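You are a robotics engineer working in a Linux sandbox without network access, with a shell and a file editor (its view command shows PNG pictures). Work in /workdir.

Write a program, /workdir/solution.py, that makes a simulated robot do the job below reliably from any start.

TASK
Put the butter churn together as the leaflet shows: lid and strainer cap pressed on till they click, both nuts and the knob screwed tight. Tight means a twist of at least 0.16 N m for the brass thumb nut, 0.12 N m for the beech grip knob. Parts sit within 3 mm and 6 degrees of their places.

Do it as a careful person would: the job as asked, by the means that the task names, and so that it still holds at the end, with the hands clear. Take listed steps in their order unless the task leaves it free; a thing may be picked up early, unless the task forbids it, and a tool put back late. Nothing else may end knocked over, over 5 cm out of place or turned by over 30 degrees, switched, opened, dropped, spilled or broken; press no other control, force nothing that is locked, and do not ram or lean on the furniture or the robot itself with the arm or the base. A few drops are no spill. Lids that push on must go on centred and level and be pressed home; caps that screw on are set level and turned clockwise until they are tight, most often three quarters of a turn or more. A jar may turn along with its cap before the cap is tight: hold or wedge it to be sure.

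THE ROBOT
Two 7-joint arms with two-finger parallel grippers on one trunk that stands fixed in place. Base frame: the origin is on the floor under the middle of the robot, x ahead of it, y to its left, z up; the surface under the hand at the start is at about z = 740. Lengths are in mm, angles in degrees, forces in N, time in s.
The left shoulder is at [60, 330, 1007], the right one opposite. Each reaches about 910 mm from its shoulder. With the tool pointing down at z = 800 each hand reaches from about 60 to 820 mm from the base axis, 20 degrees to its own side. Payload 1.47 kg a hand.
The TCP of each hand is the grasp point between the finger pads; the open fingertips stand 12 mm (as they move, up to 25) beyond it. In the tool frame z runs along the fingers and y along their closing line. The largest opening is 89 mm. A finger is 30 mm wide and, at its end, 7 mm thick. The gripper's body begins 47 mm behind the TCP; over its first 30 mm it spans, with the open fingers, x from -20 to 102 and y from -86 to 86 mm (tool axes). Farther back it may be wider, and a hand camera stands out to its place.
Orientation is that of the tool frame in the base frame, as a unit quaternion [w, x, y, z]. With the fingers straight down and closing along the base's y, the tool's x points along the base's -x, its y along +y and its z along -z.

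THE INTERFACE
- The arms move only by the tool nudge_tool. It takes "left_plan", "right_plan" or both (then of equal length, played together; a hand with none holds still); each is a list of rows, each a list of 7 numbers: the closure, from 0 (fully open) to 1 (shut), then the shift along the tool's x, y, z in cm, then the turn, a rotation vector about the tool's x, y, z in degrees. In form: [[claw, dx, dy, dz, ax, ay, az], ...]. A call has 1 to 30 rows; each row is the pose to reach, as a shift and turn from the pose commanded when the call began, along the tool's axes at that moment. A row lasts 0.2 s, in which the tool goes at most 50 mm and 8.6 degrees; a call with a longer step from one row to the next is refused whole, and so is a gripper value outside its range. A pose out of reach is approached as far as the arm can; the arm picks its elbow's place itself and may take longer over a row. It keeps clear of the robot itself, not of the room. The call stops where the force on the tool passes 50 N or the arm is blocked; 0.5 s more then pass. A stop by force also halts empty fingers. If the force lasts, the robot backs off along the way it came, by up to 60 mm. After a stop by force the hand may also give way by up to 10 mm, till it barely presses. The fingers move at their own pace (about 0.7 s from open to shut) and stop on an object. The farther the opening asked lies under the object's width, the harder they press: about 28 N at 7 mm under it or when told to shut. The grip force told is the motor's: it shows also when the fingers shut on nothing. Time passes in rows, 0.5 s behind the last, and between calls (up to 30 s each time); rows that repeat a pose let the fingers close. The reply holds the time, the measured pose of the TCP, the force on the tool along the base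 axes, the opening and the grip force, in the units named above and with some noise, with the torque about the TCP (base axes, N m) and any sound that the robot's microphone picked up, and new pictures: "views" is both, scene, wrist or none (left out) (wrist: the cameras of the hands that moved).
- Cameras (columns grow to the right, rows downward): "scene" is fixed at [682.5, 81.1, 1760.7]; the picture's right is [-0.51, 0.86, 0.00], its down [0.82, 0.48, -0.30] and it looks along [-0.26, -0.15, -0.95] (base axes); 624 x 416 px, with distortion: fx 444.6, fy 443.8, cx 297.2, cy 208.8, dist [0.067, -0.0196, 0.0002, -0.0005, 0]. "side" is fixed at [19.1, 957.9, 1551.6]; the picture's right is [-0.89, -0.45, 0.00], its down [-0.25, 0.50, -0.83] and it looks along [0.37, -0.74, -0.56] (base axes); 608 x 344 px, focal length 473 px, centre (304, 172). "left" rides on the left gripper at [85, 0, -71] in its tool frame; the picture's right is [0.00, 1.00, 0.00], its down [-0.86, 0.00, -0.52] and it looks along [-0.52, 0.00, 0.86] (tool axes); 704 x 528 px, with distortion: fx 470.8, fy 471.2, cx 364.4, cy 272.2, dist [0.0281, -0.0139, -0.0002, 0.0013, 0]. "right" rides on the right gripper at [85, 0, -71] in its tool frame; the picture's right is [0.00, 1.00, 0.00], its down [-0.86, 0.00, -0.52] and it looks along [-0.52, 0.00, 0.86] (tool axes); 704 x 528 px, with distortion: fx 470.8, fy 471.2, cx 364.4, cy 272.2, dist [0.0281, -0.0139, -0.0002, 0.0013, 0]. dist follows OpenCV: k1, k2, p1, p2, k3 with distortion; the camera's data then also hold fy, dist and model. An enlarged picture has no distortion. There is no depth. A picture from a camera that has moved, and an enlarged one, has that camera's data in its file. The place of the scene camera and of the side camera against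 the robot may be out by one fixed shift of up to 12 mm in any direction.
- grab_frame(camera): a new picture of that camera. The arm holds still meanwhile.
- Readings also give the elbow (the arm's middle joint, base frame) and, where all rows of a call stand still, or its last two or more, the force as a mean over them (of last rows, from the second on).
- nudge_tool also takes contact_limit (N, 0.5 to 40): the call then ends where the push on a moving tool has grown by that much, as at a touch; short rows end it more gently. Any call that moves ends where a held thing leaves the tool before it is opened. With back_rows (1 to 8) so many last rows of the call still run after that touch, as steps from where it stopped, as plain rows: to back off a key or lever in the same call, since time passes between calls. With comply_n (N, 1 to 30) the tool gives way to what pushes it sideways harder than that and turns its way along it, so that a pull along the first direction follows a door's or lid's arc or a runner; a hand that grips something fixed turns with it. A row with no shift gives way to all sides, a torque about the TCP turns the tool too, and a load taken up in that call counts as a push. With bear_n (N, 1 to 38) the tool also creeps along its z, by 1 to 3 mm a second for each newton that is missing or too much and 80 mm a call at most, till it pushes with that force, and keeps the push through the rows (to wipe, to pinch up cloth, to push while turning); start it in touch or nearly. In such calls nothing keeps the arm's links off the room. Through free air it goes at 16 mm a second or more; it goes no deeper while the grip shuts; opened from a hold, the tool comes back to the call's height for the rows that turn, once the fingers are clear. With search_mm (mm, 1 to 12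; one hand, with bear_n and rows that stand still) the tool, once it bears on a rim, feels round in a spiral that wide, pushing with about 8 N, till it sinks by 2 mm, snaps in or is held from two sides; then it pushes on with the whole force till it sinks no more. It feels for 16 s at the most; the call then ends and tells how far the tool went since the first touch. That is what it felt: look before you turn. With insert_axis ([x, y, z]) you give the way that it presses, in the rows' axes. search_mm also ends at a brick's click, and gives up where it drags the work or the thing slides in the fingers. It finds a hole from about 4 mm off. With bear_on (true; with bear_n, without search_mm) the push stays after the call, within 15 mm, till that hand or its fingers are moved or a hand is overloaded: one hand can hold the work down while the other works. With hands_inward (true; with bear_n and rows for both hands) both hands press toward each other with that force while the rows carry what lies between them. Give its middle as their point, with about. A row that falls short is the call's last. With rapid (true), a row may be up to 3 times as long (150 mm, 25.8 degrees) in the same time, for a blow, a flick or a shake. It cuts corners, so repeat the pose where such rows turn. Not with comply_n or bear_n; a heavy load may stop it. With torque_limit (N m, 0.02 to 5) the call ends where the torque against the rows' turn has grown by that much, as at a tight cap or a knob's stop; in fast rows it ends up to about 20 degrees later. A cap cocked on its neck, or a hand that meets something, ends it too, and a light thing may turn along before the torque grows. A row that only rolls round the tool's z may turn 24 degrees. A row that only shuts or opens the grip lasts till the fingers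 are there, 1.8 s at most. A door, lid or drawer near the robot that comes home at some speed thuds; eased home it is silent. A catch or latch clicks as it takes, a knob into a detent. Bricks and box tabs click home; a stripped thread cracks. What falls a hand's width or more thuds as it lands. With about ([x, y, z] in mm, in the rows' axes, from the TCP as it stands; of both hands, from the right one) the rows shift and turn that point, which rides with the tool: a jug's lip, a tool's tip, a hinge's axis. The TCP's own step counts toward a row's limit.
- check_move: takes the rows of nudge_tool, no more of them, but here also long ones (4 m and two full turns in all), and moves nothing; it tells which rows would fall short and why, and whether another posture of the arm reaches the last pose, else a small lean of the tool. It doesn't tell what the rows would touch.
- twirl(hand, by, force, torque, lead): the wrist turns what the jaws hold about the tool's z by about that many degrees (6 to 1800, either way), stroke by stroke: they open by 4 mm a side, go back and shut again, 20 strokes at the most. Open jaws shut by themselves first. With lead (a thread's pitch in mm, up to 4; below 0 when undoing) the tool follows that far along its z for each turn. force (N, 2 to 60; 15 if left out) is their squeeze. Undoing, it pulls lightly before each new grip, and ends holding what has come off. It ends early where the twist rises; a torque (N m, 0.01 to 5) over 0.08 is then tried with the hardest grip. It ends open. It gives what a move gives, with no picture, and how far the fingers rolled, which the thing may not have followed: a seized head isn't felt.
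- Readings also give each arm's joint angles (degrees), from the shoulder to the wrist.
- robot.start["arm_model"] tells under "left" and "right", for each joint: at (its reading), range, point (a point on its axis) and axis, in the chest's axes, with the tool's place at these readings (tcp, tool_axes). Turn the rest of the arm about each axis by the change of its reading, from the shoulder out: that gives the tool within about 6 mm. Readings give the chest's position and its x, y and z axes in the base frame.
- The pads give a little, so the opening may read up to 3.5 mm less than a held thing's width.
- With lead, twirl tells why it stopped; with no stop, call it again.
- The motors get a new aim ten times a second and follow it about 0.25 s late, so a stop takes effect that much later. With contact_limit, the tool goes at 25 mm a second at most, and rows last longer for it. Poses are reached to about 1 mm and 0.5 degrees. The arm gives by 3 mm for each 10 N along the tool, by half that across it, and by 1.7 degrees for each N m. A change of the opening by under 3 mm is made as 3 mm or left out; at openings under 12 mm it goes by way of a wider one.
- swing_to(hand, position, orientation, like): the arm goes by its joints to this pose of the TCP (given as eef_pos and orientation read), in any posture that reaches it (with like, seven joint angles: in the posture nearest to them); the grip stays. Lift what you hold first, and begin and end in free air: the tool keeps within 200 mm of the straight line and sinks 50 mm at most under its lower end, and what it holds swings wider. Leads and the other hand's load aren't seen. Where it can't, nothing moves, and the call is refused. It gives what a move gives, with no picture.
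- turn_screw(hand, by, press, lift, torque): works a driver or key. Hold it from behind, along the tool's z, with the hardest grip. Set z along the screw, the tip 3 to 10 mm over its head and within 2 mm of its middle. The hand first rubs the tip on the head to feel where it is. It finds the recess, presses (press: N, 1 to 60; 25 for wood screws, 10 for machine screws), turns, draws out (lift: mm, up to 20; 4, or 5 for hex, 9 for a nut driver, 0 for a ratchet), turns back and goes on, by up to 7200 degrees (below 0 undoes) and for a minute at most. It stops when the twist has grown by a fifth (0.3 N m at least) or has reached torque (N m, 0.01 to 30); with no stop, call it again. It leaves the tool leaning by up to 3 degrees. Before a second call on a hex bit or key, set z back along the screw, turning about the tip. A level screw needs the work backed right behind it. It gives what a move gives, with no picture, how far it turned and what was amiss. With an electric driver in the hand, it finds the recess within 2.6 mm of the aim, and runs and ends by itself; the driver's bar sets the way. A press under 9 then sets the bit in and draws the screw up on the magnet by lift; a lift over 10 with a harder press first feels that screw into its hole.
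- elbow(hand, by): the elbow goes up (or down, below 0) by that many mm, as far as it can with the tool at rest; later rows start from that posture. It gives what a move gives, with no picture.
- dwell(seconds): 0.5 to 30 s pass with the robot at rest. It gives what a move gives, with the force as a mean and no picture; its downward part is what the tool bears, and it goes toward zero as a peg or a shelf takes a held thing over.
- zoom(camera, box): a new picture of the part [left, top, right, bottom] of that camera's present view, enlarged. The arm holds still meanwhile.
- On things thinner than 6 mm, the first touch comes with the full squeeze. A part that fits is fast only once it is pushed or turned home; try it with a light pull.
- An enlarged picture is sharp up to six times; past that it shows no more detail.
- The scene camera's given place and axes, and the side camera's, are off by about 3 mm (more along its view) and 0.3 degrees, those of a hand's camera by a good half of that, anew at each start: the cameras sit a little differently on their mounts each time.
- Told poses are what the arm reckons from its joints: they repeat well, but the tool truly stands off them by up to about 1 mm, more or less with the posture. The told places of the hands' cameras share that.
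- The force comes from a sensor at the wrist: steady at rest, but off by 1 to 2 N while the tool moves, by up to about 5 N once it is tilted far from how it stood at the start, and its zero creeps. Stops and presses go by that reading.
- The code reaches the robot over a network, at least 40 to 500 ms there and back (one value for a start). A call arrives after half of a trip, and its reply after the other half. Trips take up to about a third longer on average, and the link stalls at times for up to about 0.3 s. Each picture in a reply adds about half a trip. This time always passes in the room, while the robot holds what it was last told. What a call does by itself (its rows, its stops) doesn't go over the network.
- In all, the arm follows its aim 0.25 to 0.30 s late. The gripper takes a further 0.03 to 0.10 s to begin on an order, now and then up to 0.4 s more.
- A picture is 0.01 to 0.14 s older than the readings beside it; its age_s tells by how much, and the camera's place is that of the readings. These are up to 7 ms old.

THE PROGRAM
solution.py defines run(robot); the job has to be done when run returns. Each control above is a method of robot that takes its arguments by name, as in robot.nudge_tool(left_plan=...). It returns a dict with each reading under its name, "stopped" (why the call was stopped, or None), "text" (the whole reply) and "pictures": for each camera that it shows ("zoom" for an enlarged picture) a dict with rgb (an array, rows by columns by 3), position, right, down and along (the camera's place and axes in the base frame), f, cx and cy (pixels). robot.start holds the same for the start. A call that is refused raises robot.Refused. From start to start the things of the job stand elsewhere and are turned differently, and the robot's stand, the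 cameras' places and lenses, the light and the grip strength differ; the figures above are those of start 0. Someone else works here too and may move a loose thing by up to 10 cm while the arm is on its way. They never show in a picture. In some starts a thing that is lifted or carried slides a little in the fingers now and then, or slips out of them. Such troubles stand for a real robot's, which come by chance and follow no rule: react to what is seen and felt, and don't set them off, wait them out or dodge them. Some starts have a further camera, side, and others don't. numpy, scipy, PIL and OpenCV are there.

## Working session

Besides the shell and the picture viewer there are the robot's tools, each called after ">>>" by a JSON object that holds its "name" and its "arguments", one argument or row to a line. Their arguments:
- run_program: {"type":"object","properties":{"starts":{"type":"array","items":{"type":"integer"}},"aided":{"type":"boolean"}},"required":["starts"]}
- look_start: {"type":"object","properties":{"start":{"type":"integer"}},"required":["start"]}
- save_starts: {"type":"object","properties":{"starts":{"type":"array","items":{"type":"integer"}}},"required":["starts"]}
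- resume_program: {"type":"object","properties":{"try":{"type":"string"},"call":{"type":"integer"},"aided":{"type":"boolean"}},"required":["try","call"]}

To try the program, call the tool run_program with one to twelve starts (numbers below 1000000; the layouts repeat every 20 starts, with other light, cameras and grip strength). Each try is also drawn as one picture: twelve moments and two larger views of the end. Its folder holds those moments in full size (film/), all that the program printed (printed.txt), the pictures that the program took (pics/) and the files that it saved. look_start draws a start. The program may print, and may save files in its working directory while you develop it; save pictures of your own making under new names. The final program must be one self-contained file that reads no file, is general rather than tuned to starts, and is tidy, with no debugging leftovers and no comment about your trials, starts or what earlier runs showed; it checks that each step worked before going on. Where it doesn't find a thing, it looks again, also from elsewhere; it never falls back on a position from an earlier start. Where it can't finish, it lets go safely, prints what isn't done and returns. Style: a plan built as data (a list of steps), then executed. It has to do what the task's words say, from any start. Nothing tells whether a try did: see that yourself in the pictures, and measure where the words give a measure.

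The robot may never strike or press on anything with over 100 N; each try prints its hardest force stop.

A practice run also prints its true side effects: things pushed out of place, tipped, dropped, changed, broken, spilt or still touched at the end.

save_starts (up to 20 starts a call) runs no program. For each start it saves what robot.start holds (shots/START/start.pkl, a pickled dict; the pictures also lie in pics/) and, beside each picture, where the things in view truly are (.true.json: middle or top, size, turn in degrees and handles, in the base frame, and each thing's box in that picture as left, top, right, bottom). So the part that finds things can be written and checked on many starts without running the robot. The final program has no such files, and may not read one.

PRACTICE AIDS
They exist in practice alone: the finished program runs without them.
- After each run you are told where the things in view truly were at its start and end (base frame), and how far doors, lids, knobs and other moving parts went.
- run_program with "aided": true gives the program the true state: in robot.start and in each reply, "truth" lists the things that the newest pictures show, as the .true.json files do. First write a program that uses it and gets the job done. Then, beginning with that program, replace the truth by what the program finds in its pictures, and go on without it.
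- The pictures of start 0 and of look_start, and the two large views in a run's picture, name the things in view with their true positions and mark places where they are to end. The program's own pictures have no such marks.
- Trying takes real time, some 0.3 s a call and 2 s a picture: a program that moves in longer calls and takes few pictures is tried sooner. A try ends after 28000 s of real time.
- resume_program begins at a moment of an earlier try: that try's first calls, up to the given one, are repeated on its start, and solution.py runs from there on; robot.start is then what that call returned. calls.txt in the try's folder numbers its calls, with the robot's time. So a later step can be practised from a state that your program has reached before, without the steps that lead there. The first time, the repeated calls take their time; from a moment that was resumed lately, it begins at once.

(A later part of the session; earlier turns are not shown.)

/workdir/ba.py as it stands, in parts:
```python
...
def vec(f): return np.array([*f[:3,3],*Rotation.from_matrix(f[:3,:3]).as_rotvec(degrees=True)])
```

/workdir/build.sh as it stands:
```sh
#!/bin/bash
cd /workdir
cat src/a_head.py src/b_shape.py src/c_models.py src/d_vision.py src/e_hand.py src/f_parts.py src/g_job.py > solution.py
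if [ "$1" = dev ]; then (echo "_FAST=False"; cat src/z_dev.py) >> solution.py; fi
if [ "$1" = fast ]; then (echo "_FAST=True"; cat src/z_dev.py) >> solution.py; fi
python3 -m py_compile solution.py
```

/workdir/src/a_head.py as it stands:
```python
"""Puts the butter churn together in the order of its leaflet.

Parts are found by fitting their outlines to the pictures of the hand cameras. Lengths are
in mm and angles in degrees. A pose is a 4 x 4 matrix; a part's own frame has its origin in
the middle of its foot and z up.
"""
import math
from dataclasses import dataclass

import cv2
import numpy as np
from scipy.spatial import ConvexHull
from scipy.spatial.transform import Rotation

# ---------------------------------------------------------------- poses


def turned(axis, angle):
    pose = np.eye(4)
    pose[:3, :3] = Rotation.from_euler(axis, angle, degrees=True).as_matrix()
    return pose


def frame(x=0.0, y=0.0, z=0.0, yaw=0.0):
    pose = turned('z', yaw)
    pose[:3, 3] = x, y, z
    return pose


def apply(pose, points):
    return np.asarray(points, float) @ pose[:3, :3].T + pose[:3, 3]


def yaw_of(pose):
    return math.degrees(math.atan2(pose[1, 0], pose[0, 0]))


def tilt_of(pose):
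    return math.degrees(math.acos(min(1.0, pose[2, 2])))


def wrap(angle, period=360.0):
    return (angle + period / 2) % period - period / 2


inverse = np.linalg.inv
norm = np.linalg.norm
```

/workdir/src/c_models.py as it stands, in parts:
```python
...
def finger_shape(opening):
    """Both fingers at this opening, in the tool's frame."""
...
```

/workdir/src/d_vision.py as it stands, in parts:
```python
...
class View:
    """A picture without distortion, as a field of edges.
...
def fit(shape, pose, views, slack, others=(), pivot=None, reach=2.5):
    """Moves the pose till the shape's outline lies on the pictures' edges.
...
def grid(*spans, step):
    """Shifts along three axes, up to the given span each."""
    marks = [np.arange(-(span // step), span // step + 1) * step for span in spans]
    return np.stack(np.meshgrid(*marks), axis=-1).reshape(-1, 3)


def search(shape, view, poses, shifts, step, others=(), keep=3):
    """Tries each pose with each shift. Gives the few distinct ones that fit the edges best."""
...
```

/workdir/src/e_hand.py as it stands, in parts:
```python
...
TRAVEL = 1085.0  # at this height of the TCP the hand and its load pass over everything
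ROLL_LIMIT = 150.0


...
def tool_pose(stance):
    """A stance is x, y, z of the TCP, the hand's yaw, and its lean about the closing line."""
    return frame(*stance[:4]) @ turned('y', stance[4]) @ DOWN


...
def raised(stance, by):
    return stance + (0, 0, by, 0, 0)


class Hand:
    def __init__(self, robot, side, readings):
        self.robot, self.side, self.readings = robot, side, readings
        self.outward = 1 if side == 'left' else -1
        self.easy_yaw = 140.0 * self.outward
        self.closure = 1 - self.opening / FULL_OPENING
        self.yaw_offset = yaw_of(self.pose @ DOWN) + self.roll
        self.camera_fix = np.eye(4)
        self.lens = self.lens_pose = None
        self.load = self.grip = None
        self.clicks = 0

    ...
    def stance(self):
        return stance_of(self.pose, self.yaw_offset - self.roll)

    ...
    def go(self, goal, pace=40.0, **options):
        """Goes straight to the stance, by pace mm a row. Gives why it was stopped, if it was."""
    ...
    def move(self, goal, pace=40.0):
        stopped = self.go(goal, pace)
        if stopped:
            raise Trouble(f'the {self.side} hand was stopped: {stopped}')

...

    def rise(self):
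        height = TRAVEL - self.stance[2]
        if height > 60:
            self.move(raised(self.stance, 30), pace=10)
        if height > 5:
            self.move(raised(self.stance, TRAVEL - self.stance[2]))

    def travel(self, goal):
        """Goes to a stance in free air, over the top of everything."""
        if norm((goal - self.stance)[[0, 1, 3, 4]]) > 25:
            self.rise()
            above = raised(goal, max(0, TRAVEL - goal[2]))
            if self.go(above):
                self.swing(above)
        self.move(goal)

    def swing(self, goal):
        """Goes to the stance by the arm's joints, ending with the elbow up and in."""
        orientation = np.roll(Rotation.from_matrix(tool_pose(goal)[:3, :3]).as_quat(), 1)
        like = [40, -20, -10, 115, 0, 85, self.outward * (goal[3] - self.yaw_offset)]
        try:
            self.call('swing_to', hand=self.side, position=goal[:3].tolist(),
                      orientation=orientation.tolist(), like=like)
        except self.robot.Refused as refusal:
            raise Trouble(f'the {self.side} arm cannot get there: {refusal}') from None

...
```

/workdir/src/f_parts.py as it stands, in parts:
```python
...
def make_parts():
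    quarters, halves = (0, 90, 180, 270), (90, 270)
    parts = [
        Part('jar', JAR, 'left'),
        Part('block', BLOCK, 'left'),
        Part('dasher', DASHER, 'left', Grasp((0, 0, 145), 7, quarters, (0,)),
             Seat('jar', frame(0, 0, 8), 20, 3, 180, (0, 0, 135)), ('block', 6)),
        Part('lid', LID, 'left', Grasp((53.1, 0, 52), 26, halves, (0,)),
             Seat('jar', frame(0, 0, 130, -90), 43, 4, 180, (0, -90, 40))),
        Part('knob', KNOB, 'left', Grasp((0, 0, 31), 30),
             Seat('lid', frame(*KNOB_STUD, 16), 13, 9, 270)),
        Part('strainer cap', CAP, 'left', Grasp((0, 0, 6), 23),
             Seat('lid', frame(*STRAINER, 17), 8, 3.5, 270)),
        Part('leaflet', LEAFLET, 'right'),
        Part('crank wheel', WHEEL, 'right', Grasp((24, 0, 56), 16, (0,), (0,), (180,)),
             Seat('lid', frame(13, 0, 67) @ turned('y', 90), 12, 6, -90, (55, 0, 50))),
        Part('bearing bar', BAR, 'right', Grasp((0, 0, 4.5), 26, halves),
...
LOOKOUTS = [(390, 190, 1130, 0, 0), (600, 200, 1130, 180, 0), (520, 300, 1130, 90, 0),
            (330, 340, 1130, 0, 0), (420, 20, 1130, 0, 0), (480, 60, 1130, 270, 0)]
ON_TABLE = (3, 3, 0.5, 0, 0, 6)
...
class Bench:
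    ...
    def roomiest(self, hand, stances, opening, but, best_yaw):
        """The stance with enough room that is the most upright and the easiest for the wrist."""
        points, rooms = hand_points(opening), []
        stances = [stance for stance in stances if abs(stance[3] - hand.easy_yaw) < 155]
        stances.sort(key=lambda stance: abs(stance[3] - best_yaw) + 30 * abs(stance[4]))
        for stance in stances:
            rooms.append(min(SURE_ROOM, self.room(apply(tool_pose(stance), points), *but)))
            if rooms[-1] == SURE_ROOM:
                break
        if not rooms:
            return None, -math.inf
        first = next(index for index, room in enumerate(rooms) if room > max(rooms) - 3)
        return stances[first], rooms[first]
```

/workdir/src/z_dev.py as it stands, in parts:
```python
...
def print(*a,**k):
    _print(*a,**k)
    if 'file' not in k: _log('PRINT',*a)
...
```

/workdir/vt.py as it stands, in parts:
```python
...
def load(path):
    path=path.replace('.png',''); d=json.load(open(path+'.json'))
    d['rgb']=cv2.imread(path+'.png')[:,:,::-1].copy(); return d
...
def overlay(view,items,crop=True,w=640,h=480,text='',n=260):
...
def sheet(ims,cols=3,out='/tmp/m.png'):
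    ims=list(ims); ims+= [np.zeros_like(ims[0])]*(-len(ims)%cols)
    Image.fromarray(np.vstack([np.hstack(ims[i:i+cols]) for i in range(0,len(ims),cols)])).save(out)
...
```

>>> {"name": "run_program", "arguments": {
  "starts": [100,103],
  "aided": true
}}

```text
start 100: the program crashed; ended at 9 s after 7 calls; force stops 0; side effects: none; picture: runs/026_start100/film.png
truly, at the start (base frame, mm): glass churn jar middle [532.0, 14.0, 811.0], turned -103.0 degrees; beech dasher middle [439.0, 204.0, 828.0], turned -76.0 degrees; brass washer middle [582.0, -298.0, 755.0], turned -59.0 degrees; brass pinion middle [453.0, -189.0, 748.0], turned -87.0 degrees; crank wheel middle [615.0, -184.0, 795.0], turned -106.0 degrees; red bearing bar middle [382.0, -248.0, 749.0], turned 28.0 degrees; red churn lid middle [594.0, 211.0, 786.0], turned -90.0 degrees; brass thumb nut middle [522.0, -236.0, 748.0], turned -106.0 degrees; brass thumb nut middle [462.0, -284.0, 748.0], turned -97.0 degrees; white strainer cap middle [469.0, 339.0, 748.0], turned -98.0 degrees; beech grip knob middle [574.0, 337.0, 768.0], turned -126.0 degrees; dasher block middle [439.0, 204.0, 753.0], turned -96.0 degrees; washer rest middle [582.0, -298.0, 747.0], turned -59.0 degrees
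truly, at the end (base frame, mm): glass churn jar middle [532.0, 14.0, 811.0], turned -103.0 degrees; beech dasher middle [439.0, 204.0, 828.0], turned -76.0 degrees; brass washer middle [582.0, -298.0, 755.0], turned -59.0 degrees; brass pinion middle [453.0, -189.0, 748.0], turned -87.0 degrees; crank wheel middle [615.0, -184.0, 795.0], turned -106.0 degrees; red bearing bar middle [382.0, -248.0, 749.0], turned 28.0 degrees; red churn lid middle [594.0, 211.0, 786.0], turned -90.0 degrees; brass thumb nut middle [522.0, -236.0, 748.0], turned -106.0 degrees; brass thumb nut middle [462.0, -284.0, 748.0], turned -97.0 degrees; white strainer cap middle [469.0, 339.0, 748.0], turned -98.0 degrees; beech grip knob middle [574.0, 337.0, 768.0], turned -126.0 degrees; dasher block middle [439.0, 204.0, 753.0], turned -96.0 degrees; washer rest middle [582.0, -298.0, 747.0], turned -59.0 degrees
Traceback (most recent call last):
  File "solution.py", line 1084, in run
    action(job, subject, *details)
    ~~~~~~^^^^^^^^^^^^^^^^^^^^^^^^
  File "solution.py", line 1149, in w
    _log('STEP',f.__name__,a); return f(self,*a)
                                      ~^^^^^^^^^
  File "solution.py", line 939, in survey
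    if hand.calibrate():
       ~~~~~~~~~~~~~~^^
  File "solution.py", line 1140, in w
    r=f(self,*a,**k); _log(' ',name,after(self,r,*a)); return r
  File "solution.py", line 597, in calibrate
    view, fingers = self.overview(), finger_shape(self.opening)
                    ~~~~~~~~~~~~~^^
  File "solution.py", line 575, in overview
    view = self.view(self.call('grab_frame', camera=self.side)['pictures'][self.side])
                     ~~~~~~~~~^^^^^^^^^^^^^^^^^^^^^^^^^^^^^^^^
  File "solution.py", line 1112, in _c
    r=_call(self,control,**a); _S['n']+=1; _S['clock']=r['clock']
                                                       ~^^^^^^^^^
KeyError: 'clock'

start 103: the program crashed; ended at 13 s after 8 calls; force stops 0; side effects: none; picture: runs/026_start103/film.png
truly, at the start (base frame, mm): glass churn jar middle [519.0, 27.0, 811.0], turned -104.0 degrees; beech dasher middle [393.0, 186.0, 828.0], turned -77.0 degrees; brass washer middle [629.0, -327.0, 755.0], turned -78.0 degrees; brass pinion middle [367.0, -34.0, 748.0], turned -110.0 degrees; crank wheel middle [636.0, -176.0, 795.0], turned -94.0 degrees; red bearing bar middle [551.0, -129.0, 749.0], turned 19.0 degrees; red churn lid middle [614.0, 208.0, 786.0], turned -80.0 degrees; brass thumb nut middle [482.0, -278.0, 748.0], turned -101.0 degrees; brass thumb nut middle [531.0, -273.0, 748.0], turned -112.0 degrees; white strainer cap middle [442.0, 301.0, 748.0], turned -60.0 degrees; beech grip knob middle [514.0, 398.0, 768.0], turned -64.0 degrees; dasher block middle [393.0, 186.0, 753.0], turned -97.0 degrees; washer rest middle [629.0, -327.0, 747.0], turned -78.0 degrees
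truly, at the end (base frame, mm): glass churn jar middle [519.0, 27.0, 811.0], turned -104.0 degrees; beech dasher middle [393.0, 186.0, 828.0], turned -77.0 degrees; brass washer middle [629.0, -327.0, 755.0], turned -78.0 degrees; brass pinion middle [367.0, -34.0, 748.0], turned -110.0 degrees; crank wheel middle [636.0, -176.0, 795.0], turned -94.0 degrees; red bearing bar middle [551.0, -129.0, 749.0], turned 19.0 degrees; red churn lid middle [614.0, 208.0, 786.0], turned -80.0 degrees; brass thumb nut middle [482.0, -278.0, 748.0], turned -101.0 degrees; brass thumb nut middle [531.0, -273.0, 748.0], turned -112.0 degrees; white strainer cap middle [442.0, 301.0, 748.0], turned -60.0 degrees; beech grip knob middle [514.0, 398.0, 768.0], turned -64.0 degrees; dasher block middle [393.0, 186.0, 753.0], turned -97.0 degrees
Traceback (most recent call last):
  File "solution.py", line 1084, in run
    action(job, subject, *details)
    ~~~~~~^^^^^^^^^^^^^^^^^^^^^^^^
  File "solution.py", line 1149, in w
    _log('STEP',f.__name__,a); return f(self,*a)
                                      ~^^^^^^^^^
  File "solution.py", line 939, in survey
    if hand.calibrate():
       ~~~~~~~~~~~~~~^^
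  File "solution.py", line 1140, in w
    r=f(self,*a,**k); _log(' ',name,after(self,r,*a)); return r
  File "solution.py", line 597, in calibrate
    view, fingers = self.overview(), finger_shape(self.opening)
                    ~~~~~~~~~~~~~^^
  File "solution.py", line 575, in overview
    view = self.view(self.call('grab_frame', camera=self.side)['pictures'][self.side])
                     ~~~~~~~~~^^^^^^^^^^^^^^^^^^^^^^^^^^^^^^^^
  File "solution.py", line 1112, in _c
    r=_call(self,control,**a); _S['n']+=1; _S['clock']=r['clock']
                                                       ~^^^^^^^^^
KeyError: 'clock'
```

```bash
cd /workdir; sed -i "s/_S\['clock'\]=r\['clock'\]/_S['clock']=r.get('clock',_S['clock'])/" src/z_dev.py; ./build.sh fast; wc -l src/*
```

```text
   48 src/a_head.py
  102 src/b_shape.py
   76 src/c_models.py
  184 src/d_vision.py
  194 src/e_hand.py
  175 src/f_parts.py
  310 src/g_job.py
   61 src/z_dev.py
 1150 total
```

>>> {"name": "run_program", "arguments": {
  "starts": [100],
  "aided": true
}}

```text
start 100: the program ran to its end; ended at 88 s after 67 calls; force stops 0; side effects: ch lid is still touched; picture: runs/027_start100/film.png
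truly, at the start (base frame, mm): glass churn jar middle [532.0, 14.0, 811.0], turned -103.0 degrees; beech dasher middle [439.0, 204.0, 828.0], turned -76.0 degrees; brass washer middle [582.0, -298.0, 755.0], turned -59.0 degrees; brass pinion middle [453.0, -189.0, 748.0], turned -87.0 degrees; crank wheel middle [615.0, -184.0, 795.0], turned -106.0 degrees; red bearing bar middle [382.0, -248.0, 749.0], turned 28.0 degrees; red churn lid middle [594.0, 211.0, 786.0], turned -90.0 degrees; brass thumb nut middle [522.0, -236.0, 748.0], turned -106.0 degrees; brass thumb nut middle [462.0, -284.0, 748.0], turned -97.0 degrees; white strainer cap middle [469.0, 339.0, 748.0], turned -98.0 degrees; beech grip knob middle [574.0, 337.0, 768.0], turned -126.0 degrees; dasher block middle [439.0, 204.0, 753.0], turned -96.0 degrees; washer rest middle [582.0, -298.0, 747.0], turned -59.0 degrees
truly, at the end (base frame, mm): glass churn jar middle [532.0, 14.0, 811.0], turned -103.0 degrees; beech dasher middle [532.0, 14.0, 830.0], turned 0.0 degrees; brass washer middle [582.0, -298.0, 755.0], turned -59.0 degrees; brass pinion middle [453.0, -189.0, 748.0], turned -87.0 degrees; crank wheel middle [615.0, -184.0, 795.0], turned -106.0 degrees; red bearing bar middle [382.0, -248.0, 749.0], turned 28.0 degrees; red churn lid middle [541.0, -44.0, 1055.0], turned -90.0 degrees; brass thumb nut middle [522.0, -236.0, 748.0], turned -106.0 degrees; brass thumb nut middle [462.0, -284.0, 748.0], turned -97.0 degrees; white strainer cap middle [469.0, 339.0, 748.0], turned -98.0 degrees; beech grip knob middle [574.0, 337.0, 768.0], turned -126.0 degrees; leaflet middle [798.0, -20.0, 873.0], turned -91.0 degrees; washer rest middle [582.0, -298.0, 747.0], turned -59.0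 degrees
NOT DONE put_on lid the left arm cannot get there: it found no way there; nothing moved
```

```bash
cd /workdir; cat runs/027_start100/log.txt | cut -c1-330
```

```text
   2     5 STEP survey ('right',)
   7     9   calibrate ('right', True, 0.81, array([ 1.8,  0.5, -2.7]))
  10    10   sight leaflet 0.77 [802.1 -19.7 740.  -91.5   0. ] guess [800. -20. 740. -92.   0.] 
  11    10   sight crank wheel 0.80 [ 618.1 -172.3  740.  -106.5    0. ] guess [ 620. -175.  740. -120.    0.] TRUE [ 618.2 -172.9  740.  -106.     0. ]
  12    10   sight bearing bar 0.87 [ 382.4 -247.7  739.9   27.9    0. ] guess [ 380.8 -246.4  740.    30.     0. ] TRUE [ 382. -248.  740.   28.    0.]
  13    10   sight rest 0.78 [ 581.3 -298.1  740.4  121.1    0. ] guess [ 582.2 -298.3  740.   120.     0. ] TRUE [ 582. -298.  740.  -59.    0.]
  14    10   sight washer 0.80 [ 581.2 -298.   754.4  121.     0. ] guess [ 581.3 -298.1  754.4  121.1    0. ] TRUE [ 582. -298.  754.  -59.    0.]
  15    10   MISS  pinion 0.15 [ 516.3 -237.6  740.    11.7    0. ] guess [ 522. -236.  740.    0.    0.] TRUE [ 453. -189.  740.  -87.    0.]
  16    10   MISS  pinion 0.16 [ 458.2 -278.9  740.    28.4    0. ] guess [ 462. -284.  740.    0.    0.] TRUE [ 453. -189.  740.  -87.    0.]
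  17    10   sight pinion 0.81 [ 452.4 -189.2  740.     3.     0. ] guess [ 452. -190.  740.    0.    0.] TRUE [ 453. -189.  740.  -87.    0.]
  18    10   sight first nut 0.87 [ 521.8 -235.5  740.1   -0.     0. ] guess [ 522. -236.  740.    0.    0.] TRUE [ 522. -236.  740. -106.    0.]
  19    10   sight second nut 0.79 [ 461.5 -284.   740.1   -0.1    0. ] guess [ 462. -284.  740.    0.    0.] TRUE [ 462. -284.  740.  -97.    0.]
  21    24 STEP survey ('left',)
  25    30   calibrate ('left', True, 0.81, array([-1.2,  1.8,  1.3]))
  28    31   sight jar 0.49 [530.5  13.7 739.8   0.6   0. ] guess [535.  10. 740.   0.   0.] TRUE [ 532.   14.  740. -103.    0.]
  29    31   sight block 0.50 [442.  202.4 740.1  83.8   0. ] guess [440.  205.  740.   82.5   0. ] TRUE [439. 204. 740. -96.   0.]
  30    31   sight dasher 0.72 [437.7 203.3 746.2 103.8   0. ] guess [442.  202.4 746.1  83.8   0. ] TRUE [439. 204. 746. -76.   0.]
  31    31   sight lid 0.76 [592.3 214.7 739.7 -90.    0. ] guess [590. 215. 740. -90.   0.] TRUE [594.  216.5 740.  -90.    0. ]
  32    31   sight knob 0.77 [571.6 335.8 740.    1.1   0. ] guess [572. 336. 740.   0.   0.] TRUE [ 574.  337.  740. -126.    0.]
  33    31   sight strainer cap 0.96 [467.2 338.2 740.    0.7   0. ] guess [468. 338. 740.   0.   0.] TRUE [469. 339. 740. -98.   0.]
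  34    37 STEP put_on ('dasher',)
  34    37   choose_grasp ('dasher', (0, 0), 18.0)
  37    42   sight dasher 0.71 [438.5 202.8 746.3 103.8   0. ] guess [437.7 203.3 746.2 103.8   0. ] TRUE [439. 204. 746. -76.   0.]
  40    46   sight dasher 0.69 [438.6 202.7 746.7 103.8   0. ] guess [438.5 202.8 746.3 103.8   0. ] TRUE [439. 204. 746. -76.   0.]
  46    54   grip dasher 0.78 d [-1.1  0.3  0.5] [ 0.1  0.2 -0.1] at [-0.  0. 25.] SLID w 6.8 F 25.9 [ 530.3   13.2  903.  -179.     0.1] TRUE [531.  14. 903.   1.   0.]
  47    54   sight jar 0.50 [532.6  14.1 739.1   0.3   0. ] guess [530.5  13.7 739.8   0.6   0. ] TRUE [ 532.   14.  740. -103.    0.]
  50    66     left nudge_tool ['contact_limit'] stopped in row 20 (left hand): the force on the tool changed [] [533.9  14.  918.3 180.   -0.3] F [ 0.3 -0.1 -0.1] w 6.8 J [37. 22. -4. 97.  2. 62. 33.]
  50    66   lower_onto ('dasher', True, 'off', array([-0.3,  0.2,  0.7]), array([533.9,  14. , 918.3, 180. ,  -0.3]), array([ 0.3, -0.1, -0.1]))
  53    68   sight dasher 0.77 [532.   14.2 747.8 179.9   0.2] guess [ 532.3   14.2  747.4 -179.9    0.2] TRUE [532.  14. 748.   0.   0.]
  54    70 STEP put_on ('lid',)
  54    70   choose_grasp ('lid', (270, 0), 18.0)
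  59    75   sight lid 0.82 [594.3 215.  740.  -90.4   0. ] guess [592.3 214.7 739.7 -90.    0. ] TRUE [594.  216.5 740.  -90.    0. ]
  62    80   sight lid 0.63 [594.1 214.7 740.1 -90.8   0. ] guess [594.3 215.  740.  -90.4   0. ] TRUE [594.  216.5 740.  -90.    0. ]
  66    88     left nudge_tool []  ['left hand out of reach, approached as far as the arm can: row 8 (row 8: the arm is stretched; short by 38.0 mm and 0.0 degrees)'] [ 540.2  -92.  1085.5  179.8    0.3] F [-0.1  0.  -3.2] w 25.9 J [ 42.  50.  -1.  22.   1. 107.  41.]
  66    88 PRINT NOT DONE put_on lid the left arm cannot get there: it found no way there; nothing moved
```

```bash
cd /workdir; python3 - <<'E'
import pickle,numpy as np
np.set_printoptions(precision=1,suppress=True)
for s in (0,105):
    r=pickle.load(open('shots/%d/start.pkl'%s,'rb'))
    print([k for k in r if k not in('pictures',)])
    for side in ('left','right'):
        m=r['arm_model'][side]
        if s==0 and side=='left': print(m)
    print(r['chest position'],r['chest axes'])
for s in list(range(20))+list(range(100,120)):
    r=pickle.load(open('shots/%d/start.pkl'%s,'rb')); print(s,r['chest position'],np.round(r['left_joint angles']),np.round(r['right_joint angles']),np.round(r['left_orientation'],2)) if s%4==0 else 0
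E
```

```text
['stopped', 'text', 'clock', 'left_eef_pos', 'left_orientation', 'left_ft_force', 'left_wrist_torque', 'left_gripper_width', 'left_gripper_force', 'left_joint angles', 'left_elbow', 'right_eef_pos', 'right_orientation', 'right_ft_force', 'right_wrist_torque', 'right_gripper_width', 'right_gripper_force', 'right_joint angles', 'right_elbow', 'chest position', 'chest axes', 'arm_model']
{'at': [38.77, -16.04, -2.31, 112.1, -0.61, 84.05, -143.41], 'range': [[-175.0, 175.0], [-116.0, 118.0], [-175.0, 175.0], [-3.0, 181.0], [-175.0, 175.0], [-95.0, 178.0], [-175.0, 175.0]], 'point': [[60.0, 330.0, 0.0], [60.0, 330.0, 0.0], [-3.1, 380.7, 281.6], [37.5, 350.8, 296.1], [318.0, 143.5, 336.9], [318.0, 143.5, 336.9], [378.8, 98.2, 239.8]], 'axis': [[0.0, 0.0, -1.0], [0.6262, 0.7797, 0.0], [0.2155, -0.173, -0.9611], [0.5954, 0.8033, -0.0111], [-0.7982, 0.5931, 0.1057], [0.5964, 0.8027, -0.0006], [0.002, -0.0007, 1.0]], 'slides': [False, False, False, False, False, False, False], 'tcp': [378.5, 98.3, 90.0], 'tool_axes': [[-1.0, 0.0004, 0.002], [0.0004, 1.0, 0.0007], [-0.002, 0.0007, -1.0]]}
[-0.1, 0.2, 1007.0] [[1.0, 0.0004, 0.0], [-0.0004, 1.0, 0.0], [0.0, 0.0, 1.0]]
['stopped', 'text', 'clock', 'left_eef_pos', 'left_orientation', 'left_ft_force', 'left_wrist_torque', 'left_gripper_width', 'left_gripper_force', 'left_joint angles', 'left_elbow', 'right_eef_pos', 'right_orientation', 'right_ft_force', 'right_wrist_torque', 'right_gripper_width', 'right_gripper_force', 'right_joint angles', 'right_elbow', 'chest position', 'chest axes', 'arm_model']
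[0.1, -0.1, 1007.0] [[1.0, 0.0004, 0.0], [-0.0004, 1.0, 0.0], [0.0, 0.0, 1.0]]
0 [-0.1, 0.2, 1007.0] [  39.  -16.   -2.  112.   -1.   84. -143.] [  81.  -32.  -47.  122.  -23.   82. -138.] [-0.  0.  1.  0.]
4 [-0.0, 0.1, 1007.0] [  39.  -16.  -14.  117.   -4.   79. -154.] [  78.  -35.  -46.  123.  -24.   84. -139.] [0. 0. 1. 0.]
8 [0.1, -0.1, 1007.0] [  40.  -14.  -14.  120.   -3.   74. -153.] [  76.  -40.  -42.  122.  -26.   91. -139.] [ 0.  0.  1. -0.]
12 [-0.1, 0.2, 1007.0] [  42.  -14.   -4.  111.   -1.   83. -142.] [  76.  -38.  -45.  126.  -26.   84. -138.] [ 0. -0.  1.  0.]
16 [-0.0, 0.0, 1006.9] [  53.  -24.  -16.  112.   -6.   90. -142.] [  63.  -33.  -24.  121.  -13.   90. -138.] [0. 0. 1. 0.]
100 [-0.1, -0.2, 1007.0] [  53.  -20.  -15.  118.   -5.   82. -141.] [  78.  -35.  -46.  124.  -25.   84. -139.] [0. 0. 1. 0.]
104 [0.1, -0.1, 1007.1] [  84.  -20.  -51.  119.  -16.   75. -141.] [  86.  -22.  -50.  113.  -17.   82. -140.] [0. 0. 1. 0.]
108 [-0.0, -0.0, 1007.0] [  27.   -7.    2.  111.    0.   75. -151.] [  66.  -30.  -48.  125.  -23.   77. -152.] [0. 0. 1. 0.]
112 [0.0, 0.2, 1007.0] [  62.  -12.  -32.  113.   -6.   78. -148.] [  76.  -40.  -42.  121.  -25.   91. -139.] [-0. -0.  1.  0.]
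116 [0.0, -0.1, 1006.9] [  39.  -17.   -3.  114.   -1.   84. -144.] [  77.  -39.  -42.  118.  -25.   92. -139.] [0. 0. 1. 0.]
```

```bash
cd /workdir; python3 - <<'E'
s=open('src/e_hand.py').read()
s=s.replace("self.easy_yaw = 140.0 * self.outward","self.easy_yaw = 160.0 * self.outward")
s=s.replace('''    # Moves

''','''    def reaches(self, stance):
        pose = tool_pose(stance)
        way = apply(pose, (0, 0, -WRIST_BACK)) - (60, 330 * self.outward, 1007)
        along, across = way @ pose[:3, 2], norm(np.cross(way, pose[:3, 2]))
        return math.hypot(along, across - WRIST_ASIDE) < ARM_LENGTH and abs(stance[3] - self.easy_yaw) < 165

    def over(self, stance):
        """The stance at the height for travel, or as near to that as the arm reaches."""
        higher = (raised(stance, by) for by in np.arange(TRAVEL - stance[2], 0, -5))
        return next(filter(self.reaches, higher), stance)

    # Moves

''')
a=s.index('    def rise(self)'); b=s.index('    def swing(self')
s=s[:a]+'''    def rise(self):
        top = self.over(self.stance)
        if top[2] - self.stance[2] > 60:
            self.move(raised(self.stance, 30), pace=10)
        if top[2] - self.stance[2] > 5:
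            self.move(top)

    def travel(self, goal):
        """Goes to a stance in free air, over the top of everything."""
        if norm((goal - self.stance)[[0, 1, 3, 4]]) > 25:
            self.rise()
            if self.go(self.over(goal)):
                self.swing(self.over(goal))
        self.move(goal)

'''+s[b:]
s=s.replace("ROLL_LIMIT = 150.0","ROLL_LIMIT = 150.0\nARM_LENGTH, WRIST_BACK, WRIST_ASIDE = 638.0, 247.0, 76.0")
open('src/e_hand.py','w').write(s)
s=open('src/f_parts.py').read()
s=s.replace("(0, -90, 40)","(0, 120, 40)").replace("(330, 340, 1130, 0, 0)","(330, 340, 1130, 30, 0)")
s=s.replace("if abs(stance[3] - hand.easy_yaw) < 155]","if hand.reaches(raised(stance, 100))]")
open('src/f_parts.py','w').write(s)
E
./build.sh fast
```

```text
(no output)
```

>>> {"name": "run_program", "arguments": {
  "starts": [100,103],
  "aided": true
}}

```text
start 100: the program ran to its end; ended at 131 s after 94 calls; force stops 0; side effects: none; picture: runs/028_start100/film.png
truly, at the start (base frame, mm): glass churn jar middle [532.0, 14.0, 811.0], turned -103.0 degrees; beech dasher middle [439.0, 204.0, 828.0], turned -76.0 degrees; brass washer middle [582.0, -298.0, 755.0], turned -59.0 degrees; brass pinion middle [453.0, -189.0, 748.0], turned -87.0 degrees; crank wheel middle [615.0, -184.0, 795.0], turned -106.0 degrees; red bearing bar middle [382.0, -248.0, 749.0], turned 28.0 degrees; red churn lid middle [594.0, 211.0, 786.0], turned -90.0 degrees; brass thumb nut middle [522.0, -236.0, 748.0], turned -106.0 degrees; brass thumb nut middle [462.0, -284.0, 748.0], turned -97.0 degrees; white strainer cap middle [469.0, 339.0, 748.0], turned -98.0 degrees; beech grip knob middle [574.0, 337.0, 768.0], turned -126.0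 degrees; dasher block middle [439.0, 204.0, 753.0], turned -96.0 degrees; washer rest middle [582.0, -298.0, 747.0], turned -59.0 degrees
truly, at the end (base frame, mm): glass churn jar middle [533.0, 14.0, 811.0], turned -103.0 degrees; beech dasher middle [532.0, 14.0, 830.0], turned -89.0 degrees; brass washer middle [582.0, -298.0, 755.0], turned -59.0 degrees; brass pinion middle [453.0, -189.0, 748.0], turned -87.0 degrees; crank wheel middle [615.0, -184.0, 795.0], turned -106.0 degrees; red bearing bar middle [382.0, -248.0, 749.0], turned 28.0 degrees; red churn lid middle [533.0, 9.0, 917.0], turned -88.0 degrees; brass thumb nut middle [522.0, -236.0, 748.0], turned -106.0 degrees; brass thumb nut middle [462.0, -284.0, 748.0], turned -97.0 degrees; white strainer cap middle [469.0, 339.0, 748.0], turned -98.0 degrees; beech grip knob middle [574.0, 337.0, 768.0], turned -126.0 degrees; leaflet middle [798.0, -20.0, 873.0], turned -91.0 degrees; dasher block middle [439.0, 204.0, 753.0], turned -96.0 degrees; washer rest middle [582.0, -298.0, 747.0], turned -59.0 degrees
NOT DONE press_home lid the left hand was stopped: the pose is out of reach

start 103: the program ran to its end; ended at 207 s after 107 calls; force stops 0; side effects: none; picture: runs/028_start103/film.png
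truly, at the start (base frame, mm): glass churn jar middle [519.0, 27.0, 811.0], turned -104.0 degrees; beech dasher middle [393.0, 186.0, 828.0], turned -77.0 degrees; brass washer middle [629.0, -327.0, 755.0], turned -78.0 degrees; brass pinion middle [367.0, -34.0, 748.0], turned -110.0 degrees; crank wheel middle [636.0, -176.0, 795.0], turned -94.0 degrees; red bearing bar middle [551.0, -129.0, 749.0], turned 19.0 degrees; red churn lid middle [614.0, 208.0, 786.0], turned -80.0 degrees; brass thumb nut middle [482.0, -278.0, 748.0], turned -101.0 degrees; brass thumb nut middle [531.0, -273.0, 748.0], turned -112.0 degrees; white strainer cap middle [442.0, 301.0, 748.0], turned -60.0 degrees; beech grip knob middle [514.0, 398.0, 768.0], turned -64.0 degrees; dasher block middle [393.0, 186.0, 753.0], turned -97.0 degrees; washer rest middle [629.0, -327.0, 747.0], turned -78.0 degrees
truly, at the end (base frame, mm): glass churn jar middle [517.0, 28.0, 811.0], turned -102.0 degrees; beech dasher middle [518.0, 29.0, 830.0], turned -87.0 degrees; brass washer middle [629.0, -327.0, 755.0], turned -78.0 degrees; brass pinion middle [367.0, -34.0, 748.0], turned -110.0 degrees; crank wheel middle [636.0, -176.0, 795.0], turned -94.0 degrees; red bearing bar middle [551.0, -129.0, 749.0], turned 19.0 degrees; red churn lid middle [517.0, 23.0, 917.0], turned -89.0 degrees; brass thumb nut middle [482.0, -278.0, 748.0], turned -101.0 degrees; brass thumb nut middle [531.0, -273.0, 748.0], turned -112.0 degrees; white strainer cap middle [442.0, 301.0, 748.0], turned -60.0 degrees; beech grip knob middle [514.0, 398.0, 768.0], turned -64.0 degrees; dasher block middle [392.0, 186.0, 753.0], turned -97.0 degrees; leaflet middle [817.0, -32.0, 873.0], turned -96.0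 degrees; washer rest middle [629.0, -327.0, 747.0], turned -78.0 degrees
NOT DONE press_home lid the left hand was stopped: the pose is out of reach
```

```bash
cd /workdir; tail -n +31 runs/028_start100/log.txt | cut -c1-300; cat runs/028_start103/log.txt | cut -c1-260 | awk 'NR<=70'
```

```text
  55    72   choose_grasp ('lid', (270, 0), 18.0)
  60    78   sight lid 0.83 [594.2 214.8 739.7 -90.4   0. ] guess [591.9 214.9 739.7 -90.1   0. ] TRUE [594.  216.5 740.  -90.    0. ]
  63    82   sight lid 0.75 [594.1 214.8 739.9 -90.3   0. ] guess [594.2 214.8 739.7 -90.4   0. ] TRUE [594.  216.5 740.  -90.    0. ]
  69    90   grip lid 0.61 d [ 0.6  0.1 -0.6] [-0.5 -0.2 -0.3] at [-0.2  0.  24.4]  w 25.9 F 26.0 [533.7 133.1 952.3 -89.2   0.6] TRUE [533.9 134.5 952.  -89.    0. ]
  70    90   sight jar 0.48 [532.2  13.7 739.2   1.3   0. ] guess [533.1  14.1 739.1   0.7   0. ] TRUE [ 532.   14.  740. -103.    0.]
  74   102     left nudge_tool ['contact_limit'] stopped in row 17 (left hand): the force on the tool changed [] [533.9 -39.5 948.1 181.6  -0.3] F [ 0.   0.  -1.7] w 25.9 J [30. 27. 10. 84. -5. 70. 42.]
  74   102   lower_onto ('lid', True, 'off', array([-0.4, -0. ,  2.6]), array([533.9, -39.5, 948.1, 181.6,  -0.3]), array([ 0. ,  0. , -1.7]))
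  77   105   sight lid 0.83 [532.5  13.5 871.4 -88.5   0.2] guess [531.8  13.7 870.5 -88.4   0.4] TRUE [531.8  14.5 871.  -88.    0. ]
  78   106 STEP press_home ('lid', 16, 19.5, 360)
  84   119     left nudge_tool ['contact_limit'] stopped in row 9 (left hand): the force on the tool changed  [] [532.8  13.3 916.2 271.1   0.2] F [-0.1  0.1  0.5] w 16.0 J [ 36.  21.  -2.  98.   1.  61. 124.]
  93   128     left nudge_tool []  ['heard: snap'] [533.5  13.4 915.  271.1  -0.2] F [-5.3  3.9 18.6] w 16.7 J [ 36.  21.  -2.  98.   1.  61. 124.]
  94   131 PRINT NOT DONE press_home lid the left hand was stopped: the pose is out of reach
   3     7 STEP survey ('right',)
   8    12   calibrate ('right', True, 0.83, array([ 1.4,  0.4, -1.2]))
  11    14   sight leaflet 0.70 [818.3 -32.3 740.1 -96.2   0. ] guess [815. -30. 740. -96.   0.] 
  12    14   sight crank wheel 0.82 [ 635.1 -165.3  740.   -93.8    0. ] guess [ 635. -165.  740.  180.    0.] TRUE [ 636.8 -164.5  740.   -94.     0. ]
  13    14   sight bearing bar 0.94 [ 549.3 -130.1  740.    19.     0. ] guess [ 548.8 -130.7  740.    15.     0. ] TRUE [ 551. -129.  740.   19.    0.]
  14    14   sight rest 0.81 [ 628.3 -327.4  740.5  102.3    0. ] guess [ 629.8 -330.   740.   105.     0. ] 
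  15    14   sight washer 0.81 [ 628.2 -327.3  754.4  102.5    0. ] guess [ 628.3 -327.4  754.5  102.3    0. ] TRUE [ 629. -327.  754.  -78.    0.]
  16    14   MISS  pinion 0.15 [ 482.3 -279.1  740.   -19.3    0. ] guess [ 480. -278.  740.    0.    0.] TRUE [ 367.  -34.  740. -110.    0.]
  17    14   MISS  pinion 0.12 [ 537.3 -274.5  740.    -5.3    0. ] guess [ 528. -274.  740.    0.    0.] TRUE [ 367.  -34.  740. -110.    0.]
  18    14   sight pinion 0.87 [365.7 -35.2 740.  -19.7   0. ] guess [364. -36. 740.   0.   0.] TRUE [ 367.  -34.  740. -110.    0.]
  19    14   sight first nut 0.83 [ 480.9 -278.7  740.1   -0.1    0. ] guess [ 480. -278.  740.    0.    0.] TRUE [ 482. -278.  740. -101.    0.]
  20    14   sight second nut 0.82 [ 529.7 -273.6  740.     0.2    0. ] guess [ 528. -274.  740.    0.    0.] TRUE [ 531. -273.  740. -112.    0.]
  23    35 STEP survey ('left',)
  27    43   calibrate ('left', True, 0.79, array([ 2.8, -2.5, -4.5]))
  30    45   sight jar 0.47 [518.9  27.2 740.1   0.8   0. ] guess [520.  25. 740.   0.   0.] TRUE [ 519.   27.  740. -104.    0.]
  31    45   sight block 0.56 [392.2 185.2 740.   83.1   0. ] guess [390.  185.  740.   82.5   0. ] TRUE [393. 186. 740. -97.   0.]
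  32    45   sight dasher 0.69 [392.3 185.6 746.  103.1   0. ] guess [392.2 185.2 746.   83.1   0. ] TRUE [393. 186. 746. -77.   0.]
  33    45   sight lid 0.84 [612.7 213.5 740.  -79.8   0. ] guess [610. 215. 740. 180.   0.] TRUE [613.  213.4 740.  -80.    0. ]
  34    45   sight knob 0.83 [513.6 398.6 740.2  -0.1   0. ] guess [514. 398. 740.   0.   0.] TRUE [514. 398. 740. -64.   0.]
  35    45   sight strainer cap 0.97 [440.7 300.7 740.3   0.1   0. ] guess [442. 302. 740.   0.   0.] TRUE [442. 301. 740. -60.   0.]
  36    54 STEP put_on ('dasher',)
  36    54   choose_grasp ('dasher', (90, 0), 18.0)
  40    62   sight dasher 0.71 [392.8 187.3 746.3 103.1   0. ] guess [392.3 185.6 746.  103.1   0. ] TRUE [393. 186. 746. -77.   0.]
  43    68   sight dasher 0.73 [393.  187.3 746.7 103.2   0. ] guess [392.8 187.3 746.3 103.1   0. ] TRUE [393. 186. 746. -77.   0.]
  49    77   grip dasher 0.61 d [ 0.5 -0.3 -0.5] [ 0.6 -0.  -0. ] at [-0.6  0.  25. ] SLID w 6.8 F 27.6 [519.9  29.6 903.5  91.2   0.8] TRUE [519.  27. 902. -89.   0.]
  50    77   sight jar 0.53 [519.5  28.8 739.9   0.4   0. ] guess [518.9  27.2 740.1   0.8   0. ] TRUE [ 519.   27.  740. -104.    0.]
  53    90     left nudge_tool ['contact_limit'] stopped in row 20 (left hand): the force on the tool changed [] [519.3  27.1 918.7 180.7   0.2] F [ 0.4 -0.3  0.4] w 6.8 J [ 39.  18.  -6. 102.   2.  60.  33.]
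  53    90   lower_onto ('dasher', True, 'off', array([0.1, 1. , 1.3]), array([519.3,  27.1, 918.7, 180.7,   0.2]), array([ 0.4, -0.3,  0.4]))
  56    93   sight dasher 0.79 [519.7  29.3 749.4  90.8   0.1] guess [519.7  29.9 748.6  90.7   0.9] TRUE [519.  28. 748. -89.   0.]
  57    95 STEP put_on ('lid',)
  57    95   choose_grasp ('lid', (270, 0), 18.0)
  62   102   sight lid 0.80 [613.4 214.9 740.5 -80.2   0. ] guess [612.7 213.5 740.  -79.8   0. ] TRUE [613.  213.4 740.  -80.    0. ]
  65   108   sight lid 0.76 [613.5 214.9 740.7 -80.1   0. ] guess [613.4 214.9 740.5 -80.2   0. ] TRUE [613.  213.4 740.  -80.    0. ]
  71   118   grip lid 0.79 d [-0.3 -1.  -0.1] [ 0.2  0.3 -0.1] at [ 0.9  0.  25.4] SLID w 26.0 F 27.4 [519.9 149.4 953.  -89.3   0.3] TRUE [518.9 148.5 951.  -89.    0. ]
  72   118   sight jar 0.48 [519.7  28.7 740.7   0.9   0. ] guess [519.5  28.8 739.9   0.4   0. ] TRUE [ 519.   27.  740. -104.    0.]
  76   132     left nudge_tool ['contact_limit'] stopped in row 14 (left hand): the force on the tool changed [] [520.2 -25.9 953.3 181.1  -0.3] F [ 0.4  0.4 -1.2] w 26.0 J [41. 23. -4. 90.  2. 68. 38.]
  77   150     left nudge_tool ['bear_n', 'search_mm', 'insert_axis']  [] [518.6 -25.  952.3 182.2   0.1] F [3.1 1.1 4.3] w 26.0 J [41. 22. -3. 91.  1. 67. 39.]
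  78   153   lower_onto ('lid', False, 'off', array([-4.6,  0.2, 63.1]), array([ 517. ,  -25.1, 1011. ,  182.3,   -0.3]), array([ 0.2,  0.4, -2.7]))
  83   159   grip lid 0.81 d [-0.1 -0.8  3.3] [0.1 0.  0. ] at [ 0.6 -1.  25.2] SLID w 26.0 F 27.9 [519.8 148.5 951.2 -89.1   0.2] TRUE [519.9 147.5 950.  -89.    0. ]
  84   159   sight jar 0.47 [517.8  29.9 740.6   0.9   0. ] guess [519.7  28.7 740.7   0.9   0. ] TRUE [ 517.   28.  740. -102.    0.]
  88   174     left nudge_tool ['contact_limit'] stopped in row 18 (left hand): the force on the tool changed [] [518.4 -25.1 952.6 180.8  -0.3] F [ 0.2  0.2 -1.7] w 26.0 J [38. 22. -1. 90.  0. 68. 38.]
  88   174   lower_onto ('lid', True, 'off', array([0. , 0.2, 1.8]), array([518.4, -25.1, 952.6, 180.8,  -0.3]), array([ 0.2,  0.2, -1.7]))
  91   178   sight lid 0.78 [517.9  29.7 872.4 -89.    0. ] guess [517.8  30.1 871.5 -89.1   0.3] TRUE [517.9  28.5 871.  -89.    0. ]
  92   180 STEP press_home ('lid', 16, 19.5, 360)
  98   193     left nudge_tool ['contact_limit'] stopped in row 11 (left hand): the force on the tool changed [] [518.4  29.6 916.6 270.8   0. ] F [-0.2  0.5  0.4] w 16.0 J [ 42.  18. -10. 103.   4.  60. 122.]
 106   204     left nudge_tool []  ['heard: snap'] [518.7  29.9 915.7 270.8  -0.1] F [-5.   4.2 17.4] w 16.8 J [ 42.  18. -10. 103.   3.  59. 122.]
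 107   207 PRINT NOT DONE press_home lid the left hand was stopped: the pose is out of reach
```

```bash
cd /workdir; ls runs/028_start103/pics | head -40 | tr '\n' ' '; sed -n 20,30p runs/028_start103/calls.txt | cut -c1-200; cat > /tmp/t13.py <<'E'
exec(open('/workdir/ba.py').read())
F=finger_shape(88.8); ims=[]
for f in ['shots/103/pics/000_left']+sorted(glob.glob('runs/028_start103/pics/*_left.png'))[1:3]:
    p=load(f); C=np.eye(4); C[:3,:3]=np.array([p['right'],p['down'],p['along']]).T; C[:3,3]=p['position']
    T=C@inverse(np.array([[0,-.8563,-.5165,85],[1,0,0,0],[0,-.5165,.8563,-71],[0,0,0,1]]))
    v=View(p); c=search(F,v,[T],grid(7,7,8,step=0.8),0.8)
    for g in c:
        q,s=fit(F,g,[v],[3,3,3,.2,.2,.2],reach=1.2); print(f,vec(inverse(g)@T),vec(inverse(q)@T),round(s,2))
    q,s=max([fit(F,g,[v],[3,3,3,.2,.2,.2],reach=1.2) for g in c],key=lambda r:r[1])
    v.rgb=255*(v.rgb/255)**0.5; o=overlay(v,[(F,q)],crop=False,w=2112,h=1584,n=300); ims.append(np.hstack([o[1000:1500,200:680],o[1000:1500,-560:-80]]))
sheet(ims,2)
E
python3 /tmp/t13.py
```

```text
000_left.json 000_left.png 000_right.json 000_right.png 000_scene.json 000_scene.png 000_side.json 000_side.png 010_right.json 010_right.png 012_right.json 012_right.png 013_zoom.json 013_zoom.png 014_zoom.json 014_zoom.png 016_zoom.json 016_zoom.png 017_zoom.json 017_zoom.png 018_zoom.json 018_zoom.png 019_zoom.json 019_zoom.png 021_zoom.json 021_zoom.png 022_zoom.json 022_zoom.png 023_zoom.json 023_zoom.png 024_zoom.json 024_zoom.png 034_left.json 034_left.png 036_left.json 036_left.png 037_zoom.json 037_zoom.png 038_zoom.json 038_zoom.png 20 27.6 s zoom
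21 31.0 s nudge_tool
22 34.0 s nudge_tool
23 35.1 s nudge_tool
24 36.7 s nudge_tool
25 42.0 s nudge_tool
26 43.1 s nudge_tool
27 43.5 s grab_frame
28 44.9 s nudge_tool
29 45.3 s grab_frame
30 46.0 s zoom
shots/103/pics/000_left [ 3.21 -1.59 -4.   -0.    0.    0.  ] [ 2.83 -1.4  -3.61 -0.04  0.01  0.03] 0.81
runs/028_start103/pics/034_left.png [ 2.41 -1.57 -3.21 -0.    0.   -0.  ] [ 2.86 -1.41 -3.67 -0.01  0.    0.02] 0.79
runs/028_start103/pics/034_left.png [ 3.21 -1.55 -5.61 -0.    0.   -0.  ] [ 2.87 -1.41 -3.68 -0.01  0.    0.02] 0.79
runs/028_start103/pics/036_left.png [ 3.21 -1.62 -3.18  0.   -0.    0.  ] [ 2.84 -1.4  -3.65 -0.02  0.01  0.02] 0.8
runs/028_start103/pics/036_left.png [ 0.81 -1.61 -2.39  0.   -0.    0.  ] [ 2.83 -1.4  -3.64 -0.02  0.01  0.02] 0.8
```

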